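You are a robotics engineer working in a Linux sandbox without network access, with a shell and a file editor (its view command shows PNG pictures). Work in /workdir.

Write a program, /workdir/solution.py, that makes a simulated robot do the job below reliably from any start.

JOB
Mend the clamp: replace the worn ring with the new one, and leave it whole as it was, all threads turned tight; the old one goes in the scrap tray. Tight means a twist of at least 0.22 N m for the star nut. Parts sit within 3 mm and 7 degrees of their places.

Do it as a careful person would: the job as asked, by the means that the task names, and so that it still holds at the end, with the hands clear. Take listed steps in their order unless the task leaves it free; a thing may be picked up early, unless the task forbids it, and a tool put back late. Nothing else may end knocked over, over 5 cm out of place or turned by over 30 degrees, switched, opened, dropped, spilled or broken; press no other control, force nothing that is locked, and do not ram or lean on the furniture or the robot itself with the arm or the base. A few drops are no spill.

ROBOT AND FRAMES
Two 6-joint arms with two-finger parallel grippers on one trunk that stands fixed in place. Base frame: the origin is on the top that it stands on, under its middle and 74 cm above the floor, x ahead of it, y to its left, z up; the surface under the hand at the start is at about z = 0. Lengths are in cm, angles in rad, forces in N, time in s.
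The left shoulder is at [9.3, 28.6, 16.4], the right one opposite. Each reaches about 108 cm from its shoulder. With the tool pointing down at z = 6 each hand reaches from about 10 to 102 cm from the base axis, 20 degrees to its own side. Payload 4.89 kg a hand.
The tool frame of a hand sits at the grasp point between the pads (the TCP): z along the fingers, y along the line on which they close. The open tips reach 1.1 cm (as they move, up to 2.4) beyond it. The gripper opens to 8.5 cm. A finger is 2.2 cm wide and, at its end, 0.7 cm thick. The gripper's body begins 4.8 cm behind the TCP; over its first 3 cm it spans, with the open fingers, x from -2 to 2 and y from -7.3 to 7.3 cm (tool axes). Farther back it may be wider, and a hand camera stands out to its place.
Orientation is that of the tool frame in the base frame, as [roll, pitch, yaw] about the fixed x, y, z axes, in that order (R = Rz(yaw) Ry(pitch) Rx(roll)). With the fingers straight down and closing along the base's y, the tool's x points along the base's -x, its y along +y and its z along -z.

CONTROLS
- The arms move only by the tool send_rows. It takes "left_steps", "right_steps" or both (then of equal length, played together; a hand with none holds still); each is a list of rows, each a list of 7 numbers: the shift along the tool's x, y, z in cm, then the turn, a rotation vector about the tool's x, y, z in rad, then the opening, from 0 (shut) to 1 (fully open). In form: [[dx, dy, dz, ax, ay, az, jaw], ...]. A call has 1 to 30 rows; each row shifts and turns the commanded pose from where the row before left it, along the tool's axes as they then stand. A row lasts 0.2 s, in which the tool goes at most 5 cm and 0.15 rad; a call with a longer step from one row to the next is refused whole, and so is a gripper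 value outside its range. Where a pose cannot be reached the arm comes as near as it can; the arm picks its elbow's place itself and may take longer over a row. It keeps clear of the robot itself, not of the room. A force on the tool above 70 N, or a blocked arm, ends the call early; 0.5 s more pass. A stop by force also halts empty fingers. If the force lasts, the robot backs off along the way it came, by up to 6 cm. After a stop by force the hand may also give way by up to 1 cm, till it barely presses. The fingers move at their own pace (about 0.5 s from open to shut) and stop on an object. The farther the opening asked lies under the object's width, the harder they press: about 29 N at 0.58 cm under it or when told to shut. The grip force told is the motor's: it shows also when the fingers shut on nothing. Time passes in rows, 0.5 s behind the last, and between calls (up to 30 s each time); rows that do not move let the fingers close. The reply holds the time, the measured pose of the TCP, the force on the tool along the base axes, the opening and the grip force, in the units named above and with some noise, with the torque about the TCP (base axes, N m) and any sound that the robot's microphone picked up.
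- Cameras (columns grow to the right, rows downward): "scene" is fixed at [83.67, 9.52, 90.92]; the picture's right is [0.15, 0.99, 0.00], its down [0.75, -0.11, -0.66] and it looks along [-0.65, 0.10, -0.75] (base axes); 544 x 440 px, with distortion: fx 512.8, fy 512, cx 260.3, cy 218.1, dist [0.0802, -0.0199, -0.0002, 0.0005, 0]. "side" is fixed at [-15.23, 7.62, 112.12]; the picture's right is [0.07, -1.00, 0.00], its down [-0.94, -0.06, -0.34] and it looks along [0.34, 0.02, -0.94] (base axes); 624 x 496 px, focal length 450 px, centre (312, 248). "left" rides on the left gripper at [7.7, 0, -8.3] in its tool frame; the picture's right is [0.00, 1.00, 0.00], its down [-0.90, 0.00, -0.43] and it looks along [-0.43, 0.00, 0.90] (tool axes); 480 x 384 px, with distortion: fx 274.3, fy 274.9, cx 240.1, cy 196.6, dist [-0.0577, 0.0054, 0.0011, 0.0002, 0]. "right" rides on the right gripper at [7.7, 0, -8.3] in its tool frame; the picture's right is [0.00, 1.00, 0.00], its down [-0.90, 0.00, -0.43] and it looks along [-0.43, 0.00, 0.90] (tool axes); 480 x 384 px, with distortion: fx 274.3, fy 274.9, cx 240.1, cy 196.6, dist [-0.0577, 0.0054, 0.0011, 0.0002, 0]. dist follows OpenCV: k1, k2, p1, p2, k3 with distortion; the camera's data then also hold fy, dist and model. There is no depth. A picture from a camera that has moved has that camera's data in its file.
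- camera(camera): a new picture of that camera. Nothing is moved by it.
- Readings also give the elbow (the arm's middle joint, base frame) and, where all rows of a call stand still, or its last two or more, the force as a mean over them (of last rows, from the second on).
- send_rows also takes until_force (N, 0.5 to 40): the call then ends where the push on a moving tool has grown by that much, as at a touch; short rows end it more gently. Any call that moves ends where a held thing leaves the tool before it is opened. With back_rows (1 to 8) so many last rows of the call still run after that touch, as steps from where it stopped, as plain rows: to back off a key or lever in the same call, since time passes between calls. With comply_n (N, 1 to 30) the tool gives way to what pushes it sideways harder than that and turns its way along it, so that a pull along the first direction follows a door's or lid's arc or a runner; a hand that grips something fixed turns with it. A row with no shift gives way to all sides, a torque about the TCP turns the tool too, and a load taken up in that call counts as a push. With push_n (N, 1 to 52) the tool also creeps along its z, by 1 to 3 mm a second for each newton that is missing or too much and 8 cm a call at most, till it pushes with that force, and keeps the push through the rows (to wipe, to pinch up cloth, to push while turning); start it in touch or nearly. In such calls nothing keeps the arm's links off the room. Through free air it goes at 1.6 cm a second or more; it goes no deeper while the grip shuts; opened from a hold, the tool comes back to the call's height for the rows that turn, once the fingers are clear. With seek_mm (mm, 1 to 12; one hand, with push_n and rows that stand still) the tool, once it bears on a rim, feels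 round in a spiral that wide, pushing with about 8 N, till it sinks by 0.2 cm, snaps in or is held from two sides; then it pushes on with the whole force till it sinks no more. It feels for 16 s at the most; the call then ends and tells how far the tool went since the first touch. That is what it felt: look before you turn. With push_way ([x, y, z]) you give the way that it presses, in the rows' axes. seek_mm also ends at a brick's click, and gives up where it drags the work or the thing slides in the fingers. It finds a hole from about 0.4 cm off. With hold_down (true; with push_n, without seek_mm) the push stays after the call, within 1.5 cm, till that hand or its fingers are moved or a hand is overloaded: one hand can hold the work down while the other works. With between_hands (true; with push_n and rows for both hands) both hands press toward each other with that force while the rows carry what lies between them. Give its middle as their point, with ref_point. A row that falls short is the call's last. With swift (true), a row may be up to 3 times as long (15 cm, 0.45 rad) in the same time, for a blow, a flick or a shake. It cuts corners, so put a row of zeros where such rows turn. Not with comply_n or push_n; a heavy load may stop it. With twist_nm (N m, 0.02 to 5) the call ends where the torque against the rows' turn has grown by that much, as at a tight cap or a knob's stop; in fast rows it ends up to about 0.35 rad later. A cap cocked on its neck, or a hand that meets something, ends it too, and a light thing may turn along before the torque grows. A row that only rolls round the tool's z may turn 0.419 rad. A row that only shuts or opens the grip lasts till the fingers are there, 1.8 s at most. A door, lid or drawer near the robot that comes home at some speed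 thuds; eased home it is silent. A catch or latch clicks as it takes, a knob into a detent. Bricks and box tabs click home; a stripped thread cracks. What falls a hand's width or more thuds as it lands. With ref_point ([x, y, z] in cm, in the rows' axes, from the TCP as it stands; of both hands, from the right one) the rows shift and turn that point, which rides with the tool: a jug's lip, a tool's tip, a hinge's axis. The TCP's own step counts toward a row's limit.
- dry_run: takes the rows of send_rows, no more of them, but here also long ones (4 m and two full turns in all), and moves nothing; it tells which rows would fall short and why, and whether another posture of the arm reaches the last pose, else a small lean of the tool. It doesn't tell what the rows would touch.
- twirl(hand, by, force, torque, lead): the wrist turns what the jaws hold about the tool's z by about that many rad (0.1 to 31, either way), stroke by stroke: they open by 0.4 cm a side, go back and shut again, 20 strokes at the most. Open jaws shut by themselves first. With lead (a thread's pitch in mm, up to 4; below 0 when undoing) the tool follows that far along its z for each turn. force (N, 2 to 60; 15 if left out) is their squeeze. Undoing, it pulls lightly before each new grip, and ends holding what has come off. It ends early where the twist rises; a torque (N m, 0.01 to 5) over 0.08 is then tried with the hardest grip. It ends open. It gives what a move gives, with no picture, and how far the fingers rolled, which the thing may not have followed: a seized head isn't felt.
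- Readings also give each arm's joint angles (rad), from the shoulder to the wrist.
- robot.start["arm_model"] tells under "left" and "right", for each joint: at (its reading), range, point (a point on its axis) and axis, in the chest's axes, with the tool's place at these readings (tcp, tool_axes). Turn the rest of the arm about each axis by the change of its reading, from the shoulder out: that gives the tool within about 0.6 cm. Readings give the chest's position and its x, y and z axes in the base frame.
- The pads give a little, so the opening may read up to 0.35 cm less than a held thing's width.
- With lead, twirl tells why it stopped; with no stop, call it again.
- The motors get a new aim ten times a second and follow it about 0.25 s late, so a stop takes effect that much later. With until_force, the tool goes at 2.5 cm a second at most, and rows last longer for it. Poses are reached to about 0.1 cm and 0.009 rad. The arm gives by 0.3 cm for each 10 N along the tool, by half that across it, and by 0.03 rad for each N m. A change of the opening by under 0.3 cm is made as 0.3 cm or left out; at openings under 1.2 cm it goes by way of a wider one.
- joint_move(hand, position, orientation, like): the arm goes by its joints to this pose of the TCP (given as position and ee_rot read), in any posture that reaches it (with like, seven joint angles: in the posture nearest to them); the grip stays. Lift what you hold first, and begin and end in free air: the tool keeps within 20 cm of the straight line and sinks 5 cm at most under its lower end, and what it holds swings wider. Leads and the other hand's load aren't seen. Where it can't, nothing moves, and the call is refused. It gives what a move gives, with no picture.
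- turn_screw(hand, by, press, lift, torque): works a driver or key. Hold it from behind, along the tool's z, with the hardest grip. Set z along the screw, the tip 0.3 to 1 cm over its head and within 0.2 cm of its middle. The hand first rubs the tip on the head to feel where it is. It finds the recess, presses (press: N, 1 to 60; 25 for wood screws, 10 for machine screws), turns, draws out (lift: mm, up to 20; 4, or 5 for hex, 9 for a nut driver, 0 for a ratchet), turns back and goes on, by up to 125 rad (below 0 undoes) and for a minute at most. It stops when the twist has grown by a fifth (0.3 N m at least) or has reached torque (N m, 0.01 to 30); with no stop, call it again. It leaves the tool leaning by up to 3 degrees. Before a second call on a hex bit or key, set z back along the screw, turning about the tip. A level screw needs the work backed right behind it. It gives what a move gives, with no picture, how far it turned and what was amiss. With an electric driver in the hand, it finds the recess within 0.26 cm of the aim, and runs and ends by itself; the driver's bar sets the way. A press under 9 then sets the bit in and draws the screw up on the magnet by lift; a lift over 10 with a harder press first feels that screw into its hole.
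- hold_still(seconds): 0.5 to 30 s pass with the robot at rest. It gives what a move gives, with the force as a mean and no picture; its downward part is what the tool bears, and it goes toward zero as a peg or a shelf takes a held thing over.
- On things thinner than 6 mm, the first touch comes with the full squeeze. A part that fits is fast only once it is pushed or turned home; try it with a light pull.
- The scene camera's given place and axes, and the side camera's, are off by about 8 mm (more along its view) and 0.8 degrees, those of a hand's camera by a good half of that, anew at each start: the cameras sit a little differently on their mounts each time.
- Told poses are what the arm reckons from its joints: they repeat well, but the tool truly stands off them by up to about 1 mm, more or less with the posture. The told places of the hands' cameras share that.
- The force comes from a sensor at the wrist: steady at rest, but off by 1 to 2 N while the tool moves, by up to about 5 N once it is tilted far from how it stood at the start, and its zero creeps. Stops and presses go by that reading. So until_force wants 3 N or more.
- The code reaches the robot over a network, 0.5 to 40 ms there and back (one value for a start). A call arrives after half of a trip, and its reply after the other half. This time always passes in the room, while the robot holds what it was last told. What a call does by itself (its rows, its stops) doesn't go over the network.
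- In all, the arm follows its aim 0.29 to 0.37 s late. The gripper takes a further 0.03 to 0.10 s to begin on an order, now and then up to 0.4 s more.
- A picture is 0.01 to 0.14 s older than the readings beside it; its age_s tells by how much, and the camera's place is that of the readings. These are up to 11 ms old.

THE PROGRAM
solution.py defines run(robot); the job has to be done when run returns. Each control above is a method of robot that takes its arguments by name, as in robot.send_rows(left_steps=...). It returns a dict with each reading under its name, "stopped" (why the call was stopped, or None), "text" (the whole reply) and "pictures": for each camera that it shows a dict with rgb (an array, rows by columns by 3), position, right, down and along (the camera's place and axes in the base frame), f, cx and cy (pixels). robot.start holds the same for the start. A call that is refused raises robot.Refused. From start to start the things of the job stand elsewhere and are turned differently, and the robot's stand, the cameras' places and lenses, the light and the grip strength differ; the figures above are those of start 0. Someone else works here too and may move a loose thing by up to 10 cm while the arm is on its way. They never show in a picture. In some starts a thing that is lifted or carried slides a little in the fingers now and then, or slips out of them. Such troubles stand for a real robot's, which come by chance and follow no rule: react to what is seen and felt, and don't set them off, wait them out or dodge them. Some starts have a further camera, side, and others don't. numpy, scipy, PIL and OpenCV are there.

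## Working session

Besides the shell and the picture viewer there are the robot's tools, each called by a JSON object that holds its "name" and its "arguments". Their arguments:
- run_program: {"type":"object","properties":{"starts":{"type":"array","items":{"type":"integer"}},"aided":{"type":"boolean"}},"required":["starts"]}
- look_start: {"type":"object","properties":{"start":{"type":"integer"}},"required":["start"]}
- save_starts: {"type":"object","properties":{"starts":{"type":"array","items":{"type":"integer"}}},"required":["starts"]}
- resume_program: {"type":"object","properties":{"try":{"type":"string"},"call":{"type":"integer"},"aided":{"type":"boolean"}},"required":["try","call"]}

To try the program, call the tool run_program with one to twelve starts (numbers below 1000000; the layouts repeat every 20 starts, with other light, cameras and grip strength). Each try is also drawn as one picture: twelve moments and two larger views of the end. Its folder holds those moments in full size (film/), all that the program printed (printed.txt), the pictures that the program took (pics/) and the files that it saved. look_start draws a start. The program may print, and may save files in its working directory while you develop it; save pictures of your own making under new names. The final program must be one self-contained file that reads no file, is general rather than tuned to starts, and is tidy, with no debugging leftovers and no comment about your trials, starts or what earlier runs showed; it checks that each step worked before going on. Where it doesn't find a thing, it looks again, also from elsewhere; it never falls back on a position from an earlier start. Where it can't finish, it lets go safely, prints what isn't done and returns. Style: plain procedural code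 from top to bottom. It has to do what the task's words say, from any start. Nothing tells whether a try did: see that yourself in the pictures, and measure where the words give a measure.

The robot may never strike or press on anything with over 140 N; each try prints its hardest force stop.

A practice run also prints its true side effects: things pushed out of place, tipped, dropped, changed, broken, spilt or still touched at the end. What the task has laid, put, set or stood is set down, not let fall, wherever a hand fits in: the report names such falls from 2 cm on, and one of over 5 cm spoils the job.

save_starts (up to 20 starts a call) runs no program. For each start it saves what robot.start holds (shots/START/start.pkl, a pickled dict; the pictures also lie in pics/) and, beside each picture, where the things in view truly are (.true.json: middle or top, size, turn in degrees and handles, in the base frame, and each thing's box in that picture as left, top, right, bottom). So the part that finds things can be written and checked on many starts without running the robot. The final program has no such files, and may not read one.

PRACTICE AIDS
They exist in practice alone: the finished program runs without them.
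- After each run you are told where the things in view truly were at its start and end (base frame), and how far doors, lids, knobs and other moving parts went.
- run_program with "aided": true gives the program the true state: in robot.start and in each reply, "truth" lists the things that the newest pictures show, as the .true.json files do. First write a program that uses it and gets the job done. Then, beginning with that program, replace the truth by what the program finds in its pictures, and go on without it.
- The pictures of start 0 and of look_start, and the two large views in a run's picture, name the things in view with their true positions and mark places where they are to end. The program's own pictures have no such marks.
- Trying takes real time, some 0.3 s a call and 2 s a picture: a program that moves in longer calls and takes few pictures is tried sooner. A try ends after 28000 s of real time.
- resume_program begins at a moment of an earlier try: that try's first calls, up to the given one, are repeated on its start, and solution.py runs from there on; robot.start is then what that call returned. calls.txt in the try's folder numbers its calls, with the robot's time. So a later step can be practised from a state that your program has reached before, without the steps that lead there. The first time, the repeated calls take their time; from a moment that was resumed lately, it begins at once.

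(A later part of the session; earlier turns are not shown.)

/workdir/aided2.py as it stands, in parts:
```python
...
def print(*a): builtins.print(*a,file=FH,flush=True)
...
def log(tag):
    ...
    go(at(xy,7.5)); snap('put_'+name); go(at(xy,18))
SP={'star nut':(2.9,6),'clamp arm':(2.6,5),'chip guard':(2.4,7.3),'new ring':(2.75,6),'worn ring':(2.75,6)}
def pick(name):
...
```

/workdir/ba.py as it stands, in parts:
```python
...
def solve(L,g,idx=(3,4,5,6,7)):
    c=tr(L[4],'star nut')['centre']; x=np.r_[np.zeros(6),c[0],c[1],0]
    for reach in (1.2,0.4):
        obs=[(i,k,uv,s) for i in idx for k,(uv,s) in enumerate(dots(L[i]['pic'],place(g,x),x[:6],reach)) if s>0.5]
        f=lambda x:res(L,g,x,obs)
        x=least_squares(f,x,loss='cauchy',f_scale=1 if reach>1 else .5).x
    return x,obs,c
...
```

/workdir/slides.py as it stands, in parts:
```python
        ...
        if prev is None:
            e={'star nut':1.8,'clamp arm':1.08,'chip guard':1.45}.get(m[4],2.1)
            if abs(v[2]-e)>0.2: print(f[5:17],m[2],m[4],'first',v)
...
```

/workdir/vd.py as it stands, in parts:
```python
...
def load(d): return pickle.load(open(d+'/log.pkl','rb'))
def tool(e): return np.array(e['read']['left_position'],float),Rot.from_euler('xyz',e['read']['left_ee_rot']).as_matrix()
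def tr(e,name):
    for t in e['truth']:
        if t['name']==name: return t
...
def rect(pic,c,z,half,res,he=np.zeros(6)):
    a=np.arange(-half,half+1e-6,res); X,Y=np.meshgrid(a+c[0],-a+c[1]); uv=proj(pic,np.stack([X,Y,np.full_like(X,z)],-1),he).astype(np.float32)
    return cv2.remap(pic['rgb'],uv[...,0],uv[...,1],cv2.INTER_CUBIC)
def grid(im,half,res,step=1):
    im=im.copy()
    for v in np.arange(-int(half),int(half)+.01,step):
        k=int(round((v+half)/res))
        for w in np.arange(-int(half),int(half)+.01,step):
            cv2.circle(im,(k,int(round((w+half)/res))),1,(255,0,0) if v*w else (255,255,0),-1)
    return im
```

```bash
cd /workdir && cat > he_all.py <<'EOF'
from ba import *
g=np.array([4.8,5.32,10.3,1.6,2.42,3.5,2.83]); H={}
for d in sorted(glob.glob('runs/01[46]_*')):
    H[d]=solve(load(d)[:8],g)[0]
pickle.dump(H,open('he.pkl','wb'))
EOF
python he_all.py; python - <<'EOF'
from vd import *
H=pickle.load(open('he.pkl','rb')); d='runs/016_start22'; L=load(d); he=H[d][:6]; N={e['name']:e for e in L}
row=[]
for n,part,z in (('near_star nut','star nut',2.4),('near_chip guard','chip guard',1.9),('near_new ring','new ring',1.4)):
    r=[]
    for nn in (n,n.replace('near','open')):
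        e=N[nn]; c=tr(e,part)['centre']; r.append(grid(rect(e['pic'],c,z,3.3,0.015,he),3.3,0.015,0.5))
    row.append(np.vstack(r))
e=N['near_clamp arm']; c=tr(e,'clamp arm')['centre']; a=grid(rect(e['pic'],c,1.8,6.6,0.015,he),6.6,0.015,0.5)[:882,280:600]
e=N['open_clamp arm']; b=grid(rect(e['pic'],c,1.8,6.6,0.015,he),6.6,0.015,0.5)[:882,280:600]
print(tr(e,'clamp arm'))
h=min(a.shape[0],row[0].shape[0])
cv2.imwrite('v/a.png',np.hstack([x[:h] for x in row+[a,b]])[:,:,::-1])
EOF
```

```text
{'name': 'clamp arm', 'centre': [16.0, 1.9, 1.5], 'size': [10.1, 2.6, 3.0], 'yaw': -90.0, 'tilt': 0, 'foot_top_z': [0.0, 3.0]}
```

View /workdir/v/a.png

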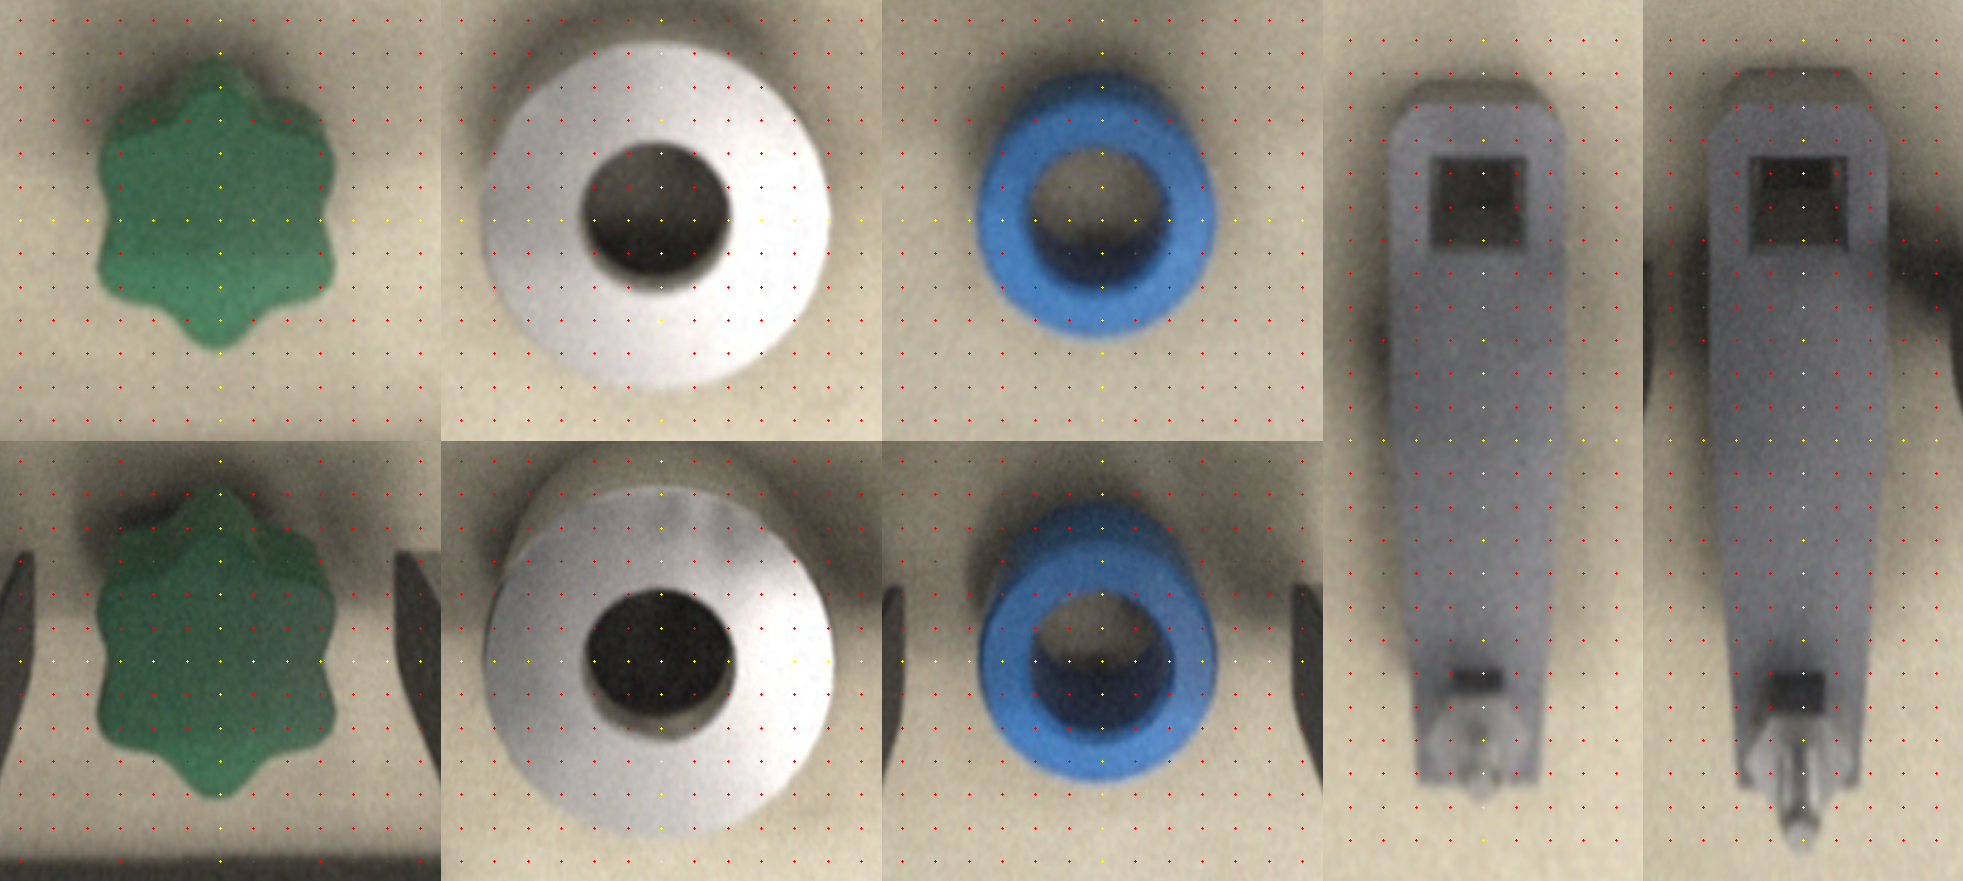

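```bash
mkdir -p /workdir/src && cd /workdir && cat > src/a_vision.py <<'EOF'
import math
from types import SimpleNamespace

import cv2
import numpy as np
from scipy.optimize import least_squares
from scipy.spatial.transform import Rotation


# ---------------------------------------------------------------- the things (cm)
# A thing's frame lies in its top face, on the axis of its hole, with z up.

def circle(radius, lobes=0.0):
    angle = np.linspace(0, 2 * math.pi, 72, endpoint=False)
    return (radius + lobes * np.cos(6 * angle))[:, None] * np.c_[np.cos(angle), np.sin(angle)]


def polygon(half):
    """Close-set points round an outline, given by its corners on the side of +y."""
    corners = np.array(half + [(x, -y) for x, y in reversed(half)], float)
    points = []
    for a, b in zip(corners, np.roll(corners, -1, 0)):
        count = max(2, round(np.linalg.norm(b - a) / 0.2))
        points += [a + (b - a) * (i + 0.5) / count for i in range(count)]
    return np.array(points)


def thing(name, outline, hole, height, colour, turns, **more):
    return SimpleNamespace(name=name, outline=outline, hole=hole, height=height,
                           colour=colour, turns=np.radians(turns), **more)


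NUT = thing('star nut', circle(1.81, 0.185), None, 2.4, 'green', range(0, 60, 6), wall=1.4)
ARM = thing('clamp arm', polygon([(8.6, 0.9), (3.2, 1.3), (-0.95, 1.3), (-1.5, 0.75)]),
            polygon([(0.72, 0.72), (-0.72, 0.72)]), 1.8, 'grey', range(0, 360, 3), wall=1.8)
GUARD = thing('chip guard', circle(2.6), circle(1.12), 1.9, 'grey', [0], wall=1.9)
WORN = thing('worn ring', circle(1.78), circle(1.07), 1.4, 'brown', [0], wall=1.4)
NEW = thing('new ring', circle(1.78), circle(1.07), 1.4, 'blue', [0], wall=1.4)
TRAY = thing('scrap tray', polygon([(6.5, 4.3), (5.8, 5), (-5.8, 5), (-6.5, 4.3)]), None,
             3.0, 'red', range(0, 180, 3), wall=3.0)
PLATE = thing('clamp', polygon([(11.3, 5.8), (-6.3, 5.8)]), None, 1.2, 'grey', range(0, 360, 2), wall=1.2)
SCREWS = np.array([(x, y, 1.6) for x in (-5.32, 10.3) for y in (-4.8, 4.8)]
                  + [(x, y, 3.5) for x in (-2.83, 2.83) for y in (-2.42, 2.42)])

S = SimpleNamespace(eye=np.zeros(6))


# ---------------------------------------------------------------- seeing

def turn(yaw):
    return Rotation.from_euler('z', yaw).as_matrix()


def camera_pose(picture):
    axes = np.array([picture['right'], picture['down'], picture['along']], float).T
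    return np.array(picture['position'], float), Rotation.from_matrix(axes).as_matrix()


def make_view(picture, width):
    origin, axes = camera_pose(picture)
    tool = axes @ S.mount_axes.T
    image = np.log(cv2.GaussianBlur(picture['rgb'].astype(np.float32), (0, 0), 0.7) + 12)
    return SimpleNamespace(picture=picture, image=image, origin=origin, axes=axes,
                           tool=tool, tcp=origin - tool @ S.mount_place, width=width)


def project(view, points, eye=None):
    """Pixels of points of the base frame; eye is the error of the camera's mount."""
    eye = S.eye if eye is None else eye
    local = ((points - view.origin) @ view.axes - eye[:3]) @ Rotation.from_rotvec(eye[3:]).as_matrix()
    depth = np.maximum(local[..., 2], 0.1)
    x, y = np.clip(local[..., 0] / depth, -2, 2), np.clip(local[..., 1] / depth, -2, 2)
    lens = view.picture
    k1, k2, p1, p2, k3 = lens.get('dist', np.zeros(5))
    r = x * x + y * y
    gain = 1 + r * (k1 + r * (k2 + r * k3))
    return np.stack([lens['cx'] + lens['f'] * (x * gain + 2 * p1 * x * y + p2 * (r + 2 * x * x)),
                     lens['cy'] + lens.get('fy', lens['f']) * (y * gain + p1 * (r + 2 * y * y) + 2 * p2 * x * y)], -1)


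def in_sight(view, points, pixels):
    """Which points lie in the picture and not behind the fingers."""
    rows, columns = view.image.shape[:2]
    seen = ((pixels > 3) & (pixels < [columns - 4, rows - 4])).all(-1)
    lens = S.mount_place + S.mount_axes @ S.eye[:3]
    ray = (points - view.tcp) @ view.tool - lens
    for side in (-1.2, 0, 1.2):
        share = (side - lens[0]) / np.minimum(ray[..., 0], -1e-3)
        seen &= ~((share < 1) & (lens[2] + share * ray[..., 2] < 2.5)
                  & (np.abs(lens[1] + share * ray[..., 1]) > view.width / 2 - 0.1))
    return seen


def sample(view, pixels):
    pixels = pixels.astype(np.float32)
    return cv2.remap(view.image, pixels[..., 0], pixels[..., 1], cv2.INTER_LINEAR, borderMode=cv2.BORDER_REPLICATE)


def level_grid(centre, half, z, cell):
    x, y = (c + np.arange(-round(h / cell), round(h / cell) + 1) * cell for c, h in zip(centre, np.broadcast_to(half, 2)))
    return np.stack([*np.meshgrid(x, y), np.full((len(y), len(x)), float(z))], -1)


def from_above(view, grid):
    pixels = project(view, grid)
    return sample(view, pixels), in_sight(view, grid, pixels)


def coloured(image, colour):
    r, g, b = np.moveaxis(image, -1, 0)
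    masks = {'green': g - np.maximum(r, b) > 0.12,
             'blue': (b - r > 0.33) & (b - g > 0.1),
             'red': (r - g > 0.55) & (g - b < 0.15),
             'brown': (r - b > 0.3) & (r - g > 0.12) & (r - g < 0.55)}
    return masks[colour] if colour in masks else ~np.any(list(masks.values()), 0)


def edge_field(image):
    """The edges' direction as a doubled angle; its length nears 1 for a clear edge."""
    gx, gy = (cv2.Sobel(image, cv2.CV_32F, *order) / 8 for order in ((1, 0), (0, 1)))
    xx, yy, xy = (gx * gx).mean(-1), (gy * gy).mean(-1), (gx * gy).mean(-1)
    return np.stack([xx - yy, 2 * xy]) / (xx + yy + 0.03 ** 2)


def normals(loop):
    along = np.roll(loop, -1, 0) - np.roll(loop, 1, 0)
    return np.c_[along[:, 1], -along[:, 0]] / np.linalg.norm(along, axis=1)[:, None]


def search(part, views, centre, half, z=None, cell=0.15, turns=None):
    """Best match of a part's level top face at height z: (score, [x, y, z, 0, 0, yaw])."""
    z = part.height if z is None else z
    loops = [part.outline] + ([] if part.hole is None else [part.hole])
    pad = math.ceil(np.linalg.norm(part.outline, axis=1).max() / cell) + 1
    grid = level_grid(centre[:2], np.add(half, pad * cell), z, cell)
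    fields, count = 0, 0
    for view in views:
        image, seen = from_above(view, grid)
        fields = fields + np.r_[edge_field(image), coloured(image, part.colour)[None]] * seen
        count = count + seen
    fields = (fields / np.maximum(count, 1)).astype(np.float32)
    best = (-1.0, None)
    for yaw in part.turns if turns is None else turns:
        kernels = np.zeros((3, 2 * pad + 1, 2 * pad + 1), np.float32)
        for fill, loop in zip((1, 0), loops):
            cells = np.rint(loop @ turn(yaw)[:2, :2].T / cell).astype(np.int32) + pad
            angle = 2 * (yaw + np.arctan2(*normals(loop).T[::-1]))
            weight = (0.65 if fill else 0.35) if len(loops) > 1 else 1
            np.add.at(kernels[0], (cells[:, 1], cells[:, 0]), weight * np.cos(angle) / len(loop))
            np.add.at(kernels[1], (cells[:, 1], cells[:, 0]), weight * np.sin(angle) / len(loop))
            cv2.fillPoly(kernels[2], [cells], fill)
        kernels[2] /= kernels[2].sum()
        along, across, tint = (cv2.matchTemplate(f, k, cv2.TM_CCORR) for f, k in zip(fields, kernels))
        score = (along + across) * np.minimum(tint / 0.7, 1)
        row, column = np.unravel_index(score.argmax(), score.shape)
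        if score[row, column] > best[0]:
            best = (float(score[row, column]), np.r_[grid[row + pad, column + pad], 0, 0, yaw])
    return best


def placed(pose, points):
    return points @ Rotation.from_euler('xyz', pose[3:]).as_matrix().T + pose[:3]


def refine(part, views, pose, slack, reach=(5, 3, 2)):
    """Fit a part's edges to the pictures. slack is how far each figure of the pose may be off.

    Gives the share of the edges that were found and the pose."""
    loops = [part.outline] + ([] if part.hole is None else [part.hole])
    top = np.c_[np.vstack(loops), np.zeros(sum(map(len, loops)))]
    outward = np.c_[np.vstack([normals(loop) for loop in loops]), np.zeros(len(top))]
    first, slack = pose, np.maximum(slack, 1e-4)
    for far in reach:
        matches, total = [], 0
        offsets = np.arange(-far - 0.5, far + 0.6, 0.5)
        for view in views:
            lens = (view.origin - pose[:3]) @ Rotation.from_euler('xyz', pose[3:]).as_matrix()
            facing = ((lens - top) * outward).sum(1) > 0.25 * np.linalg.norm(lens)
            facing[len(part.outline):] = False
            points = np.r_[top, top[facing] - [0, 0, part.wall]]
            along = np.cross([0, 0, 1], np.r_[outward, outward[facing]])
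            pixels = project(view, placed(pose, points))
            way = project(view, placed(pose, points + 0.05 * along)) - pixels
            way = way[:, ::-1] * [1, -1] / (np.linalg.norm(way, axis=1)[:, None] + 1e-9)
            profile = sample(view, pixels[:, None] + offsets[:, None] * way[:, None])
            slope = np.linalg.norm(profile[:, 2:] - profile[:, :-2], axis=-1)
            peak = (np.sqrt(slope) * np.exp(-0.5 * (offsets[1:-1] / far / 1.5) ** 2))[:, 1:-1].argmax(1) + 1
            before, at, after = (slope[np.arange(len(peak)), peak + i] for i in (-1, 0, 1))
            shift = offsets[peak + 1] + np.clip(0.25 * (after - before) / np.maximum(2 * at - before - after, 1e-6), -0.5, 0.5)
            seen = in_sight(view, placed(pose, points), pixels)
            good = seen & (at > 0.035) & (at >= 0.98 * np.maximum(before, after))
            matches.append((view, points[good], (pixels + shift[:, None] * way)[good], way[good]))
            total += max(seen.sum(), 0.6 * len(seen))

        def misses(guess):
            return np.concatenate([((project(view, placed(guess, points)) - pixels) * way).sum(1)
                                   for view, points, pixels, way in matches])

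        def cost(change):
            miss = misses(first + change * slack)
            return np.r_[np.sign(miss) * np.sqrt(np.log1p((2 * miss / far ** 0.5) ** 2)), 2 * change]

        pose = first + least_squares(cost, (pose - first) / slack, diff_step=1e-3, xtol=1e-3, max_nfev=15).x * slack
    return (np.abs(misses(pose)) < 1).sum() / total, pose


def find_screws(view, points, eye, reach):
    """The dark sockets of the screws near where they are expected: (index, pixel) of each."""
    cell, pad = 0.04, 16
    radius = np.linalg.norm(level_grid((0, 0), pad * cell, 0, cell), axis=-1)
    head = (np.exp(-((radius - 0.42) / 0.13) ** 2) - 0.7 * np.exp(-(radius / 0.2) ** 2)).astype(np.float32)
    found = []
    for index, point in enumerate(points):
        pixels = project(view, level_grid(point[:2], reach + pad * cell, point[2], cell), eye)
        score = cv2.matchTemplate(np.exp(sample(view, pixels)).mean(-1), head, cv2.TM_CCOEFF_NORMED)
        row, column = np.unravel_index(score.argmax(), score.shape)
        if score[row, column] > 0.55:
            found.append((index, pixels[row + pad, column + pad]))
    return found
EOF
cat > tv.py <<'EOF'
from vd import *
import importlib.util,sys,time
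exec(open('src/a_vision.py').read())
st=pickle.load(open('shots/0/start.pkl','rb'))
def mount(st):
    o,A=camera_pose(st['pictures']['left']); R=Rotation.from_euler('xyz',st['left_ee_rot']).as_matrix()
    S.mount_place=R.T@(o-st['left_position']); S.mount_axes=R.T@A
mount(st)
H=pickle.load(open('he.pkl','rb'))
P={'star nut':NUT,'clamp arm':ARM,'chip guard':GUARD,'new ring':NEW,'worn ring':WORN}
def truepose(t):
    p=P[t['name']]; y=math.radians(t['yaw']); c=np.array(t['centre'],float)
    if p is ARM: return np.r_[c+[-3.56*math.cos(y),-3.56*math.sin(y),0.3],0,0,y]
    return np.r_[c+[0,0,p.height/2],0,0,y]
def V(e): return make_view(e['pic'],e['read']['left_width'])
if __name__=='__main__':
    print(S.mount_place,S.mount_axes)
    R={}
    for d in H:
        L=load(d); S.eye=H[d][:6]
        for e in L:
            k,_,n=e['name'].partition('_')
            if k in('far','near','open','put') and tr(e,n) and n!='worn ring':
                t=tr(e,n); T=truepose(t); v=V(e); p=P[n]
                if T[2]>3: continue
                t0=time.time(); s,x=search(p,[v],T,10 if k=='far' else 3); t1=time.time()
                q,y=refine(p,[v],x,[.5,.5,0,0,0,.1]); t2=time.time(); q2,y2=refine(p,[v],x,[.5,.5,2,0,0,.1])
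                per={ARM.name:360,NUT.name:60}.get(n,1e-9); da=(math.degrees(y[5]-T[5])+per/2)%per-per/2
                R.setdefault((n,k),[]).append([s,np.linalg.norm(x[:2]-T[:2]),q,*(turn(-math.atan2(v.tool[1,0],v.tool[0,0]))@(y[:3]-T[:3]))[:2],da,y2[2]-p.height,t1-t0,t2-t1])
                if np.linalg.norm(y[:2]-T[:2])>0.3: print('BAD',d,e['name'],s,x,q,T)
    for k,v in sorted(R.items()):
        v=np.array(v); print(k,len(v),'score min %.2f'%v[:,0].min(),'q min %.2f'%v[:,2].min(),'mean',v.mean(0),'sd',v[:,3:7].std(0))
EOF
time python tv.py
```

```text
[ 7.64  0.03 -8.34] [[ 0.   -0.9  -0.43]
 [ 1.    0.    0.  ]
 [ 0.   -0.43  0.9 ]]
('chip guard', 'far') 16 score min 0.83 q min 0.63 mean [ 0.92  0.07  0.85  0.01 -0.03 -0.   -0.15  0.01  0.03] sd [0.06 0.06 0.   0.17]
('chip guard', 'near') 16 score min 0.66 q min 0.53 mean [ 0.86  0.09  0.73 -0.05 -0.02 -0.    0.04  0.    0.02] sd [0.06 0.06 0.   0.07]
('chip guard', 'open') 16 score min 0.72 q min 0.48 mean [ 0.82  0.12  0.67 -0.11 -0.03 -0.    0.08  0.    0.02] sd [0.04 0.07 0.   0.03]
('chip guard', 'put') 16 score min 0.68 q min 0.48 mean [ 0.82  0.09  0.69 -0.04 -0.    0.    0.02  0.    0.02] sd [0.06 0.06 0.   0.06]
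('clamp arm', 'far') 16 score min 0.75 q min 0.64 mean [ 0.78  0.1   0.89 -0.01  0.   -0.04  0.25  0.16  0.02] sd [0.06 0.08 0.43 0.22]
('clamp arm', 'near') 16 score min 0.72 q min 0.52 mean [ 0.77  0.08  0.76 -0.02  0.    0.11  0.2   0.33  0.02] sd [0.05 0.08 0.43 0.15]
('clamp arm', 'open') 16 score min 0.66 q min 0.35 mean [ 0.73  0.11  0.59 -0.05  0.   -0.15  0.19  0.33  0.02] sd [0.05 0.08 0.66 0.02]
('clamp arm', 'put') 16 score min 0.72 q min 0.55 mean [ 0.77  0.09  0.78 -0.02  0.01  0.13  0.19  0.34  0.02] sd [0.06 0.07 0.47 0.08]
('new ring', 'far') 23 score min 0.92 q min 0.82 mean [ 0.94  0.1   0.9  -0.04 -0.01  0.    0.11  0.01  0.02] sd [0.07 0.07 0.   0.23]
('new ring', 'near') 23 score min 0.92 q min 0.67 mean [ 0.94  0.12  0.78 -0.05 -0.02  0.   -0.02  0.    0.02] sd [0.07 0.07 0.   0.13]
('new ring', 'open') 23 score min 0.90 q min 0.53 mean [ 0.93  0.1   0.67 -0.07 -0.01 -0.   -0.02  0.    0.02] sd [0.07 0.07 0.   0.1 ]
('star nut', 'far') 16 score min 0.82 q min 0.68 mean [0.85 0.13 0.75 0.04 0.   0.05 0.07 0.01 0.01] sd [0.06 0.06 0.44 0.26]
('star nut', 'near') 16 score min 0.79 q min 0.58 mean [ 0.82  0.09  0.78 -0.06 -0.   -0.05 -0.22  0.    0.02] sd [0.06 0.07 0.52 0.06]
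('star nut', 'open') 16 score min 0.71 q min 0.77 mean [ 0.8   0.13  0.84 -0.11  0.   -0.23 -0.06  0.    0.01] sd [0.06 0.08 0.37 0.04]
('star nut', 'put') 16 score min 0.78 q min 0.60 mean [ 0.82  0.11  0.79 -0.06  0.   -0.18 -0.21  0.    0.02] sd [0.05 0.07 0.53 0.06]
real	0m29.705s
user	0m29.595s
sys	0m0.256s
```

```bash
cd /workdir && sed -i 's/(x, y, 1.6)/(x, y, 1.48)/; s/(x, y, 3.5)/(x, y, 3.37)/' src/a_vision.py && sed -i 's/1.6,2.42,3.5/1.48,2.42,3.37/' he_all.py && python he_all.py && python tv.py | tail -15 && cat > tv2.py <<'EOF'
from tv import *
for s in range(6):
    mount(pickle.load(open(f'shots/{s}/start.pkl','rb'))); print(S.mount_place,end='')
print(); R={}
for d in H:
    L=load(d); S.eye=H[d][:6]; mount(pickle.load(open(f'shots/{int(d.split("start")[1])%20}/start.pkl','rb')))
    for e in L:
        k,_,n=e['name'].partition('_')
        if k in('held','over') and tr(e,n) and e['read']['left_width']>1:
            t=tr(e,n); T=truepose(t); v=V(e); p=P[n]
            exp={NUT.name:.6,ARM.name:.8,GUARD.name:.5}.get(n,1.38)
            c0=v.tcp+v.tool@[-2.5*(p is ARM)*-1*1,0,exp]; yaw=math.atan2(-v.tool[1,0],-v.tool[0,0])
            s,x=search(p,[v],c0,1.0,z=c0[2],cell=0.08,turns=np.radians([-2,0,2])+yaw if p is ARM else None)
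            x0=np.r_[c0,0,0,x[5]]
            q,y=refine(p,[v],x,[.3,.3,.5,.06,.06,.05])
            err=v.tool.T@(y[:3]-T[:3]); loc=v.tool.T@(y[:3]-v.tcp)
            R.setdefault(n,[]).append([s,q,*err,loc[1],*np.degrees(y[3:5])])
            if t['tilt']>1 or np.abs(err).max()>0.3: print(d,e['name'],s,q,'err',err,'loc',loc,np.degrees(y[3:5]),t['tilt'])
for k,v in sorted(R.items()):
    v=np.array(v); print(k,len(v),'score min %.2f'%v[:,0].min(),'q min %.2f'%v[:,1].min(),'mean',v.mean(0),'sd',v[:,2:].std(0))
EOF
python tv2.py
```

```text
('chip guard', 'far') 16 score min 0.81 q min 0.65 mean [ 0.92  0.09  0.83  0.05 -0.03  0.   -0.27  0.01  0.02] sd [0.06 0.07 0.   0.17]
('chip guard', 'near') 16 score min 0.70 q min 0.54 mean [ 0.87  0.07  0.74  0.02 -0.01  0.   -0.07  0.    0.02] sd [0.07 0.06 0.   0.07]
('chip guard', 'open') 16 score min 0.75 q min 0.55 mean [ 0.84  0.08  0.69 -0.01 -0.02 -0.   -0.04  0.    0.03] sd [0.06 0.06 0.   0.03]
('chip guard', 'put') 16 score min 0.71 q min 0.55 mean [ 0.83  0.09  0.69  0.03  0.    0.   -0.1   0.    0.03] sd [0.06 0.06 0.   0.07]
('clamp arm', 'far') 16 score min 0.75 q min 0.68 mean [ 0.79  0.11  0.9   0.02  0.   -0.03  0.13  0.17  0.02] sd [0.07 0.08 0.4  0.22]
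('clamp arm', 'near') 16 score min 0.73 q min 0.52 mean [0.79 0.08 0.81 0.01 0.   0.11 0.07 0.35 0.02] sd [0.06 0.08 0.42 0.11]
('clamp arm', 'open') 16 score min 0.67 q min 0.48 mean [ 0.73  0.13  0.78 -0.    0.   -0.12  0.07  0.36  0.02] sd [0.06 0.07 0.58 0.03]
('clamp arm', 'put') 16 score min 0.75 q min 0.64 mean [0.79 0.1  0.83 0.01 0.01 0.12 0.07 0.35 0.02] sd [0.07 0.07 0.45 0.09]
('new ring', 'far') 23 score min 0.92 q min 0.79 mean [ 0.94  0.09  0.9   0.   -0.01 -0.   -0.    0.01  0.02] sd [0.07 0.08 0.   0.24]
('new ring', 'near') 23 score min 0.92 q min 0.58 mean [ 0.94  0.1   0.77  0.01 -0.01  0.   -0.13  0.    0.02] sd [0.07 0.07 0.   0.13]
('new ring', 'open') 23 score min 0.91 q min 0.50 mean [ 0.93  0.1   0.66  0.02 -0.    0.   -0.13  0.    0.03] sd [0.08 0.07 0.   0.09]
('star nut', 'far') 16 score min 0.81 q min 0.74 mean [ 0.85  0.16  0.78  0.09  0.    0.14 -0.03  0.01  0.02] sd [0.07 0.06 0.5  0.3 ]
('star nut', 'near') 16 score min 0.77 q min 0.49 mean [ 0.81  0.08  0.65  0.   -0.   -0.24 -0.34  0.    0.03] sd [0.07 0.06 0.85 0.06]
('star nut', 'open') 16 score min 0.71 q min 0.46 mean [ 0.78  0.1   0.59 -0.04  0.01 -0.32 -0.19  0.01  0.02] sd [0.07 0.07 0.77 0.04]
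('star nut', 'put') 16 score min 0.75 q min 0.49 mean [ 0.81  0.07  0.63 -0.01 -0.   -0.17 -0.33  0.    0.03] sd [0.06 0.06 0.64 0.06]
[ 7.64  0.03 -8.34][ 7.73 -0.04 -8.33][ 7.75  0.01 -8.36][ 7.63  0.06 -8.34][ 7.62  0.04 -8.37][ 7.71 -0.07 -8.32]
runs/014_start1 over_clamp arm 0.5367555618286133 0.5944055944055944 err [ 0.06 -0.01  0.42] loc [ 2.65 -0.06  0.58] [1.75 1.12] 7
runs/014_start4 held_star nut 0.5798258781433105 0.8736842105263158 err [-0.32 -0.07  0.26] loc [-0.35  0.02  0.86] [-1.13 -0.07] 0
runs/014_start5 held_worn ring 0.38011714816093445 0.7701863354037267 err [-0.24 -0.04  0.31] loc [-0.11 -0.07  1.63] [-1.83  0.14] 0
runs/016_start23 held_star nut 0.5814375877380371 0.8526315789473684 err [-0.3  -0.09  0.25] loc [-0.3   0.04  0.85] [-0.46 -0.79] 0
runs/016_start27 held_worn ring 0.0558551587164402 0.6125 err [-0.08 -0.01  0.31] loc [-0.06  0.05  1.74] [-1.21  1.4 ] 0
runs/016_start27 over_new ring 0.6586654782295227 0.6037735849056604 err [-0.1  -0.06  0.35] loc [-0.12  0.06  1.74] [-1.94  1.16] 0
runs/016_start27 over_star nut 0.5460571050643921 0.7578947368421053 err [-0.2  -0.1   0.31] loc [-0.12  0.01  0.79] [-2.21 -0.  ] 1
runs/016_start28 held_worn ring 0.14067868888378143 0.36477987421383645 err [ 0.73  0.04 -0.13] loc [0.7  0.   1.29] [0.49 0.61] 0
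runs/016_start28 over_chip guard 0.40026402473449707 0.75 err [ 0.05 -0.01 -0.1 ] loc [ 0.02 -0.04  1.  ] [ 0.11 -1.34] 2
runs/016_start28 over_star nut 0.2590235471725464 0.8023255813953488 err [-0.05 -0.02  0.14] loc [-0.12 -0.03  0.69] [0.91 2.01] 2
runs/016_start30 held_worn ring 0.559010922908783 0.6729559748427673 err [-0.04  0.13  0.32] loc [-0.17 -0.04  1.71] [-2.24  0.71] 0
runs/016_start32 over_new ring 0.6496429443359375 0.6369426751592356 err [-0.16  0.04  0.31] loc [-0.16 -0.06  1.61] [-3.16  0.89] 0
runs/016_start34 over_star nut 0.5602035522460938 0.7157894736842105 err [-0.06 -0.04  0.26] loc [-0.19 -0.06  0.72] [-2.18 -1.64] 2
runs/016_start35 over_star nut 0.47045397758483887 0.7894736842105263 err [-0.24 -0.09  0.23] loc [-0.2   0.05  0.65] [-1.78 -1.16] 2
runs/016_start37 held_worn ring 0.10732249915599823 0.3836477987421384 err [ 0.75 -0.   -0.23] loc [ 0.8  -0.01  1.13] [1.12 0.37] 0
runs/016_start37 over_star nut 0.49651679396629333 0.7894736842105263 err [-0.28 -0.02  0.31] loc [-0.3  -0.06  0.75] [-0.78  1.32] 3
runs/016_start38 held_star nut 0.49387454986572266 0.8297872340425532 err [-0.32  0.08  0.31] loc [-0.26 -0.07  1.02] [-0.83  0.79] 1
chip guard 32 score min 0.40 q min 0.64 mean [ 0.66  0.71  0.01  0.01 -0.05 -0.01  0.7  -0.14] sd [0.06 0.07 0.03 0.06 0.39 0.67]
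clamp arm 32 score min 0.54 q min 0.59 mean [ 0.64  0.76  0.05  0.   -0.11 -0.02  0.22  0.13] sd [0.08 0.07 0.11 0.06 0.59 0.53]
new ring 15 score min 0.60 q min 0.56 mean [ 0.66  0.65 -0.1   0.02  0.22 -0.01 -2.12  0.36] sd [0.07 0.09 0.06 0.05 1.35 1.  ]
star nut 32 score min 0.26 q min 0.57 mean [ 0.55  0.8  -0.2  -0.01  0.23 -0.02 -1.02 -0.12] sd [0.07 0.08 0.07 0.06 0.82 0.93]
worn ring 16 score min 0.06 q min 0.36 mean [ 0.31  0.65 -0.02  0.02  0.21  0.   -1.36  0.68] sd [0.29 0.06 0.15 0.05 0.91 0.37]
```

```bash
cd /workdir && cat > t3.py <<'EOF'
from tv import *
for d in list(H)[2:12]:
    L=load(d); O=[]; E=[]
    for e in L:
        p,R=tool(e); o,A=camera_pose(e['pic']); O.append(o-p-R@[7.7,0,-8.33])
        k,_,n=e['name'].partition('_')
        if k in('over','held','in') and tr(e,n) and n!='clamp arm' and abs(R[0,1]-1)<0.01: E.append(tr(e,n)['centre'][0]-p[0])
    O=np.array(O); c=tr(L[4],'star nut')['centre']
    print(d,'off',O.mean(0).round(3)*10,O.std(0)*10,'cal-true',10*(H[d][6:8]-c[:2]),'true-told x %.2f'%(10*np.mean(E)))
print(O[:16]*10)
for d in H:
    L=load(d); S.eye=H[d][:6]; out=[]
    for e in L:
        if e['name'] in('held_worn ring','put_worn ring','over_new ring','over_star nut'):
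            n=e['name'].split('_')[1]; T=truepose(tr(e,n)); v=V(e); c=sample(v,project(v,placed(T,np.c_[circle(1.4),np.zeros(72)]))[None])[0]; m=np.median(c,0); out+=[m[0]-m[1],m[1]-m[2],m.mean()]
            if e['name']=='put_worn ring':
                c=sample(v,project(v,placed(T,np.c_[circle(3),np.zeros(72)]))[None])[0]; m=np.median(c,0); out+=[m[0]-m[1],m[1]-m[2],m.mean()]
    m=np.median(V(L[4]).image.reshape(-1,3),0); print(np.array(out),np.array([m[0]-m[1],m[1]-m[2]]))
EOF
python t3.py
```

```text
runs/014_start5 off [-0.19 -0.66  0.16] [0.21 0.16 0.14] cal-true [-0.46 -0.78] true-told x -0.10
runs/014_start6 off [ 0.72 -0.31  0.25] [0.19 0.15 0.13] cal-true [ 1.21 -0.65] true-told x -0.29
runs/016_start22 off [-0.42  0.55  0.28] [0.18 0.19 0.19] cal-true [-0.89  0.66] true-told x 0.16
runs/016_start23 off [0.67 0.21 0.24] [0.19 0.17 0.14] cal-true [0.75 0.08] true-told x -0.01
runs/016_start27 off [ 0.23 -0.87  0.28] [0.14 0.14 0.15] cal-true [-0.62  0.28] true-told x 0.54
runs/016_start28 off [-0.69  0.11  0.25] [0.21 0.16 0.14] cal-true [ 0.18 -0.47] true-told x -0.84
runs/016_start30 off [0.55 0.26 0.17] [0.17 0.15 0.16] cal-true [0.82 0.3 ] true-told x -0.36
runs/016_start32 off [0.69 0.35 0.36] [0.16 0.14 0.15] cal-true [0.99 0.17] true-told x 0.00
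runs/016_start33 off [ 0.56 -0.39  0.15] [0.17 0.18 0.16] cal-true [ 0.31 -0.47] true-told x -0.13
runs/016_start34 off [0.48 0.25 0.12] [0.19 0.18 0.18] cal-true [0.79 0.2 ] true-told x -0.03
[[ 0.7   0.5  -0.3 ]
 [ 0.48  0.28  0.08]
 [ 0.63  0.44  0.2 ]
 [ 0.27  0.09  0.45]
 [ 0.77  0.14  0.25]
 [ 0.57  0.19  0.25]
 [ 0.33 -0.1   0.4 ]
 [ 0.39  0.26  0.4 ]
 [ 0.43  0.52  0.34]
 [ 0.37  0.15  0.2 ]
 [ 0.5   0.37 -0.05]
 [ 0.75  0.37 -0.05]
 [ 0.55  0.07  0.15]
 [ 0.18  0.43 -0.11]
 [ 0.91  0.22  0.12]
 [ 0.66  0.43  0.09]]
[ 0.19  0.12  4.03  0.25  0.18  4.25  0.72  0.01  4.31 -0.33 -0.37  4.48 -0.25  0.14  4.09] [0.07 0.08]
[ 0.17  0.12  4.14  0.23  0.17  4.29  0.74  0.    4.31 -0.37 -0.38  4.35 -0.3   0.16  4.08] [0.03 0.06]
[ 0.17  0.15  4.07  0.22  0.21  4.43  0.76  0.03  4.41 -0.44 -0.37  4.36 -0.38  0.2   4.05] [0.02 0.1 ]
[ 0.13  0.15  4.05  0.19  0.19  4.4   0.66  0.04  4.46 -0.4  -0.32  4.3  -0.32  0.17  4.18] [0.   0.09]
[ 0.21  0.16  4.13  0.26  0.22  4.56  0.74  0.05  4.59 -0.39 -0.34  4.5  -0.3   0.2   4.26] [0.05 0.13]
[ 0.15  0.13  3.96  0.2   0.21  4.39  0.76  0.05  4.42 -0.37 -0.33  4.18 -0.3   0.18  3.95] [0.01 0.12]
[ 0.13  0.12  4.44  0.17  0.14  4.72  0.61 -0.01  4.74 -0.45 -0.41  4.58 -0.38  0.14  4.47] [-0.03  0.04]
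[ 0.14  0.11  4.08  0.21  0.17  4.47  0.72 -0.    4.51 -0.39 -0.39  4.38 -0.3   0.12  4.2 ] [0.01 0.06]
[ 0.2   0.16  4.27  0.26  0.24  4.61  0.8   0.06  4.67 -0.33 -0.3   4.54 -0.27  0.18  4.38] [0.06 0.1 ]
[ 0.2   0.15  4.16  0.25  0.18  4.43  0.74  0.02  4.42 -0.37 -0.38  4.46 -0.27  0.16  4.25] [0.05 0.08]
[ 0.13  0.13  4.17  0.19  0.17  4.45  0.74  0.01  4.54 -0.43 -0.38  4.44 -0.34  0.14  4.26] [-0.    0.06]
[ 0.22  0.17  4.09  0.29  0.23  4.44  0.83  0.05  4.45 -0.37 -0.33  4.29 -0.28  0.2   4.19] [0.08 0.12]
[ 0.14  0.09  3.99  0.2   0.16  4.36  0.72  0.01  4.4  -0.31  0.15  4.06] [0.01 0.06]
[ 0.11  0.12  4.02  0.18  0.18  4.29  0.73  0.02  4.26 -0.43 -0.35  4.28 -0.34  0.15  4.07] [-0.01  0.08]
[ 0.17  0.21  3.88  0.23  0.28  4.25  0.71  0.12  4.25 -0.34 -0.25  4.19 -0.28  0.24  3.96] [0.03 0.17]
[ 0.14  0.12  3.91  0.21  0.19  4.3   0.75  0.04  4.35 -0.4  -0.35  4.18 -0.3   0.16  3.96] [0.01 0.1 ]
```

```bash
cd /workdir && python - <<'EOF'
s=open('src/a_vision.py').read()
a=s.index("def make_view"); b=s.index("def project")
s=s[:a]+'''def make_view(picture, tcp, width):
    """A picture with its place; its colours are logarithms, balanced so that the bench is grey."""
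    axes = camera_pose(picture)[1]
    tool = axes @ S.mount_axes.T
    image = np.log(cv2.GaussianBlur(picture['rgb'].astype(np.float32), (0, 0), 0.7) + 12)
    if S.tint is None:
        S.tint = np.median((image - image.mean(-1, keepdims=True))[:len(image) // 2], axis=(0, 1))
    return SimpleNamespace(picture=picture, image=image - S.tint, origin=tcp + tool @ S.mount_place,
                           axes=axes, tool=tool, tcp=tcp, width=width)


'''+s[b:]
s=s.replace("S = SimpleNamespace(eye=np.zeros(6))","S = SimpleNamespace(eye=np.zeros(6), tint=None)")
a=s.index("    masks = {"); b=s.index("    return masks[colour]")
s=s[:a]+'''    masks = {'green': (g - r > 0.15) & (g - b > -0.05),
             'blue': (b - r > 0.4) & (b - g > 0.2),
             'red': (r - g > 0.42) & (g - b < 0.15),
             'brown': (r - g > 0.06) & (r - g < 0.42) & (r - b > 0.07) & (g - b < 0.3)}
'''+s[b:]
s=s.replace("""            profile = sample(view, pixels[:, None] + offsets[:, None] * way[:, None])
            slope = np.linalg.norm(profile[:, 2:] - profile[:, :-2], axis=-1)
""","""            profile = np.exp(sample(view, pixels[:, None] + offsets[:, None] * way[:, None]))
            slope = np.linalg.norm(profile[:, 2:] - profile[:, :-2], axis=-1) / profile.mean((1, 2))[:, None]
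""")
open('src/a_vision.py','w').write(s)
t=open('tv.py').read()
t=t.replace("make_view(e['pic'],e['read']['left_width'])","make_view(e['pic'],np.array(e['read']['left_position']),e['read']['left_width'])")
t=t.replace("H=pickle.load(open('he.pkl','rb'))","H=pickle.load(open('he.pkl','rb'))\ndef begin(d):\n    L=load(d); S.eye=H[d][:6]; S.tint=None; V(L[1]); return L")
t=t.replace("L=load(d); S.eye=H[d][:6]\n        for","L=begin(d)\n        for")
open('tv.py','w').write(t)
EOF
cat >> src/a_vision.py <<'EOF'


def calibrate(views, pose):
    """The camera mount's error and the clamp's pose, from its screws seen from several sides."""
    def screws(x):
        return placed(np.r_[x[6:8], 0, 0, 0, x[8]], SCREWS)

    def misses(x):
        return np.array([project(view, screws(x)[index], x[:6]) - pixel for view, index, pixel in sightings])

    x = np.r_[S.eye, pose[:2], pose[5]]
    sightings = []
    for view in views:
        score, seen = search(PLATE, [view], pose, 3, turns=pose[5] + np.radians(range(-4, 5)))
        if score > 0.35:
            pixels = project(view, placed(seen * [1, 1, 0, 1, 1, 1], SCREWS[:4]))
            sightings += [(view, index, pixel) for index, pixel in enumerate(pixels)]
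    for reach, scale in ((0.7, 3.0), (0.4, 1.0), (0, 0.5)):
        if len(sightings) < 10:
            return None
        x = least_squares(lambda x: np.r_[misses(x).ravel(), x[:3] / 1.5, x[3:6] / 0.02], x,
                          loss='cauchy', f_scale=scale).x
        if reach:
            sightings = [(view, *found) for view in views for found in find_screws(view, screws(x), x[:6], reach)]
    if (np.linalg.norm(misses(x), axis=1) < 1).sum() < 12:
        return None
    return x[:6], np.r_[x[6:8], PLATE.height, 0, 0, x[8]]
EOF
cat > he_all.py <<'EOF'
from tv import *
rng=np.random.default_rng(0); H2={}
for d in sorted(glob.glob('runs/01[46]_*')):
    L=load(d); S.eye=np.zeros(6); S.tint=None; V(L[1]); c=np.array(tr(L[4],'star nut')['centre'])
    t0=time.time(); eye,pose=calibrate([V(e) for e in L[3:8]],np.r_[c[:2]+rng.uniform(-1.2,1.2,2),1.2,0,0,-math.pi/2+.03]); H2[d]=np.r_[eye,pose[:2],pose[5]]
    print(d,eye[:3],10*(pose[:2]-c[:2]),'%.2f %.1f'%(math.degrees(pose[5])+90,time.time()-t0))
pickle.dump(H2,open('he.pkl','wb'))
EOF
python he_all.py; python tv.py | tail -15
python - <<'EOF'
t=open('/workdir/tv2.py').read()
t=t.replace("""L=load(d); S.eye=H[d][:6]; mount(pickle.load(open(f'shots/{int(d.split("start")[1])%20}/start.pkl','rb')))""","mount(st); L=begin(d)").replace("if t['tilt']>1 or np.abs(err).max()>0.3","if t['tilt']>2 or np.abs(err).max()>0.35")
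open('/workdir/tv2.py','w').write(t)
EOF
python tv2.py
```

```text
runs/014_start1 [-0.34 -0.04  1.39] [ 0.46 -0.05] 0.06 1.0
runs/014_start4 [ 0.21 -0.05  0.69] [0.28 0.17] -0.40 0.9
runs/014_start5 [ 0.63 -0.01  0.79] [-0.2  -0.08] 0.32 0.8
runs/014_start6 [-0.2   0.25 -0.08] [ 0.51 -0.41] 0.15 0.8
runs/016_start22 [-0.39  0.41 -0.17] [-0.27 -0.01] 0.10 0.7
runs/016_start23 [-0.24 -0.71  0.33] [ 0.02 -0.1 ] 0.30 0.9
runs/016_start27 [-0.16  0.04 -0.5 ] [-0.98  0.68] -0.14 0.8
runs/016_start28 [ 0.03 -0.03  0.5 ] [ 0.79 -0.51] -0.22 0.8
runs/016_start30 [-0.24 -0.08 -0.45] [ 0.23 -0.21] 0.12 0.7
runs/016_start32 [ 0.15 -0.41  0.58] [ 0.28 -0.29] 0.43 0.7
runs/016_start33 [0.   0.03 0.62] [-0.02 -0.02] 0.15 1.0
runs/016_start34 [ 0.58  0.36 -0.41] [0.3  0.03] -0.30 0.9
runs/016_start35 [-0.37  0.08  0.9 ] [ 0.25 -0.47] -0.41 0.6
runs/016_start37 [-0.23  0.04 -0.36] [ 0.13 -0.35] -0.55 0.9
runs/016_start38 [-0.16  0.04 -0.05] [ 0.21 -0.46] 0.11 0.8
runs/016_start5 [ 0.65 -0.01  0.79] [-0.11 -0.45] 0.31 0.6
('chip guard', 'far') 16 score min 0.81 q min 0.83 mean [ 0.93  0.03  0.94  0.03 -0.02  0.   -0.29  0.01  0.03] sd [0.04 0.04 0.   0.11]
('chip guard', 'near') 16 score min 0.70 q min 0.72 mean [ 0.87  0.05  0.82  0.01 -0.    0.   -0.07  0.    0.03] sd [0.03 0.05 0.   0.05]
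('chip guard', 'open') 16 score min 0.75 q min 0.55 mean [ 0.84  0.05  0.67 -0.01 -0.   -0.   -0.02  0.    0.03] sd [0.03 0.04 0.   0.03]
('chip guard', 'put') 16 score min 0.70 q min 0.72 mean [ 0.83  0.07  0.8   0.03  0.01 -0.   -0.08  0.    0.03] sd [0.03 0.04 0.   0.06]
('clamp arm', 'far') 16 score min 0.71 q min 0.69 mean [ 0.79  0.01  0.92  0.01  0.01 -0.04  0.13  0.2   0.02] sd [0.03 0.05 0.36 0.21]
('clamp arm', 'near') 16 score min 0.77 q min 0.51 mean [0.8  0.02 0.82 0.   0.02 0.07 0.11 0.41 0.02] sd [0.03 0.04 0.41 0.16]
('clamp arm', 'open') 16 score min 0.67 q min 0.54 mean [ 0.73  0.05  0.79 -0.    0.02 -0.12  0.09  0.4   0.02] sd [0.04 0.05 0.54 0.03]
('clamp arm', 'put') 16 score min 0.77 q min 0.60 mean [0.8  0.01 0.84 0.   0.01 0.08 0.09 0.41 0.02] sd [0.04 0.04 0.42 0.09]
('new ring', 'far') 23 score min 0.91 q min 0.75 mean [ 0.94  0.03  0.9  -0.01 -0.01  0.    0.18  0.01  0.02] sd [0.04 0.04 0.   0.22]
('new ring', 'near') 23 score min 0.92 q min 0.50 mean [0.94 0.03 0.74 0.   0.   0.   0.01 0.   0.02] sd [0.05 0.05 0.   0.11]
('new ring', 'open') 23 score min 0.91 q min 0.40 mean [ 0.93  0.03  0.66  0.02  0.01  0.   -0.05  0.    0.03] sd [0.05 0.05 0.   0.08]
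('star nut', 'far') 16 score min 0.81 q min 0.65 mean [ 0.85  0.16  0.74  0.06  0.01 -0.01  0.17  0.02  0.02] sd [0.04 0.04 0.44 0.39]
('star nut', 'near') 16 score min 0.78 q min 0.56 mean [ 0.81  0.03  0.73 -0.01  0.02 -0.16 -0.25  0.01  0.03] sd [0.04 0.05 0.44 0.04]
('star nut', 'open') 16 score min 0.72 q min 0.46 mean [ 0.78  0.02  0.64 -0.04  0.02 -0.37 -0.15  0.01  0.03] sd [0.05 0.06 0.61 0.03]
('star nut', 'put') 16 score min 0.77 q min 0.58 mean [ 0.81  0.05  0.73 -0.01  0.02 -0.16 -0.24  0.01  0.03] sd [0.05 0.05 0.49 0.05]
[ 7.64  0.03 -8.34][ 7.73 -0.04 -8.33][ 7.75  0.01 -8.36][ 7.63  0.06 -8.34][ 7.62  0.04 -8.37][ 7.71 -0.07 -8.32]
runs/014_start1 over_clamp arm 0.5254105925559998 0.5594405594405595 err [0.11 0.01 0.43] loc [ 2.63 -0.05  0.55] [1.35 1.04] 7
runs/016_start37 over_star nut 0.5463298559188843 0.7872340425531915 err [-0.26 -0.08  0.28] loc [-0.28 -0.12  0.7 ] [-0.37  1.97] 3
chip guard 32 score min 0.43 q min 0.62 mean [ 0.67  0.68 -0.01 -0.   -0.04 -0.01  0.79 -0.16] sd [0.04 0.05 0.04 0.03 0.48 0.65]
clamp arm 32 score min 0.53 q min 0.56 mean [ 0.64  0.76  0.03 -0.01 -0.09 -0.02  0.18  0.37] sd [0.04 0.05 0.1  0.04 0.55 0.37]
new ring 15 score min 0.61 q min 0.60 mean [ 0.66  0.65 -0.12  0.01  0.23 -0.   -1.63  0.56] sd [0.05 0.06 0.05 0.04 0.62 0.85]
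star nut 32 score min 0.41 q min 0.63 mean [ 0.58  0.8  -0.18 -0.02  0.2  -0.01 -0.98 -0.13] sd [0.06 0.05 0.05 0.04 0.85 0.86]
worn ring 16 score min 0.49 q min 0.59 mean [ 0.54  0.66 -0.11 -0.01  0.19 -0.01 -1.15  0.3 ] sd [0.05 0.05 0.04 0.03 0.38 0.6 ]
```

```bash
cd /workdir && cat > t4.py <<'EOF'
from tv import *
def overlay(v,p,pose,box=(170,190,310,330),k=5):
    im=cv2.resize(v.picture['rgb'][box[1]:box[3],box[0]:box[2]],None,fx=k,fy=k,interpolation=cv2.INTER_CUBIC)
    im=np.clip(im*1.6,0,255).astype(np.uint8)
    for loop,z in ((p.outline,0),(p.hole,0),(p.outline,-p.wall)):
        if loop is None: continue
        for u in project(v,placed(pose,np.c_[loop,np.full(len(loop),z)])):
            cv2.circle(im,tuple(np.rint((u-box[:2]+.5)*k-.5).astype(int)),1,(255,0,0) if z==0 else (255,255,0),-1)
    return im
if __name__=='__main__':
    ims=[]
    for d in ('runs/016_start22','runs/016_start32'):
        L=begin(d); N={e['name']:e for e in L}; r=[]
        for n in ('new ring','star nut','chip guard'):
            p=P[n]; v0=V(N['near_'+n]); v1=V(N['open_'+n]); T=truepose(tr(N['open_'+n],n)); T=refine(p,[v0],search(p,[v0],T,1)[1],[.5,.5,0,0,0,.1])[1]
            v=V(N['over_'+n]); T[:3]+=v.tcp-v1.tcp; r.append(overlay(v,p,T,k=4))
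        ims.append(np.hstack(r))
    cv2.imwrite('v/a.png',np.vstack(ims)[:,:,::-1])
EOF
python t4.py
```

```text
(no output)
```

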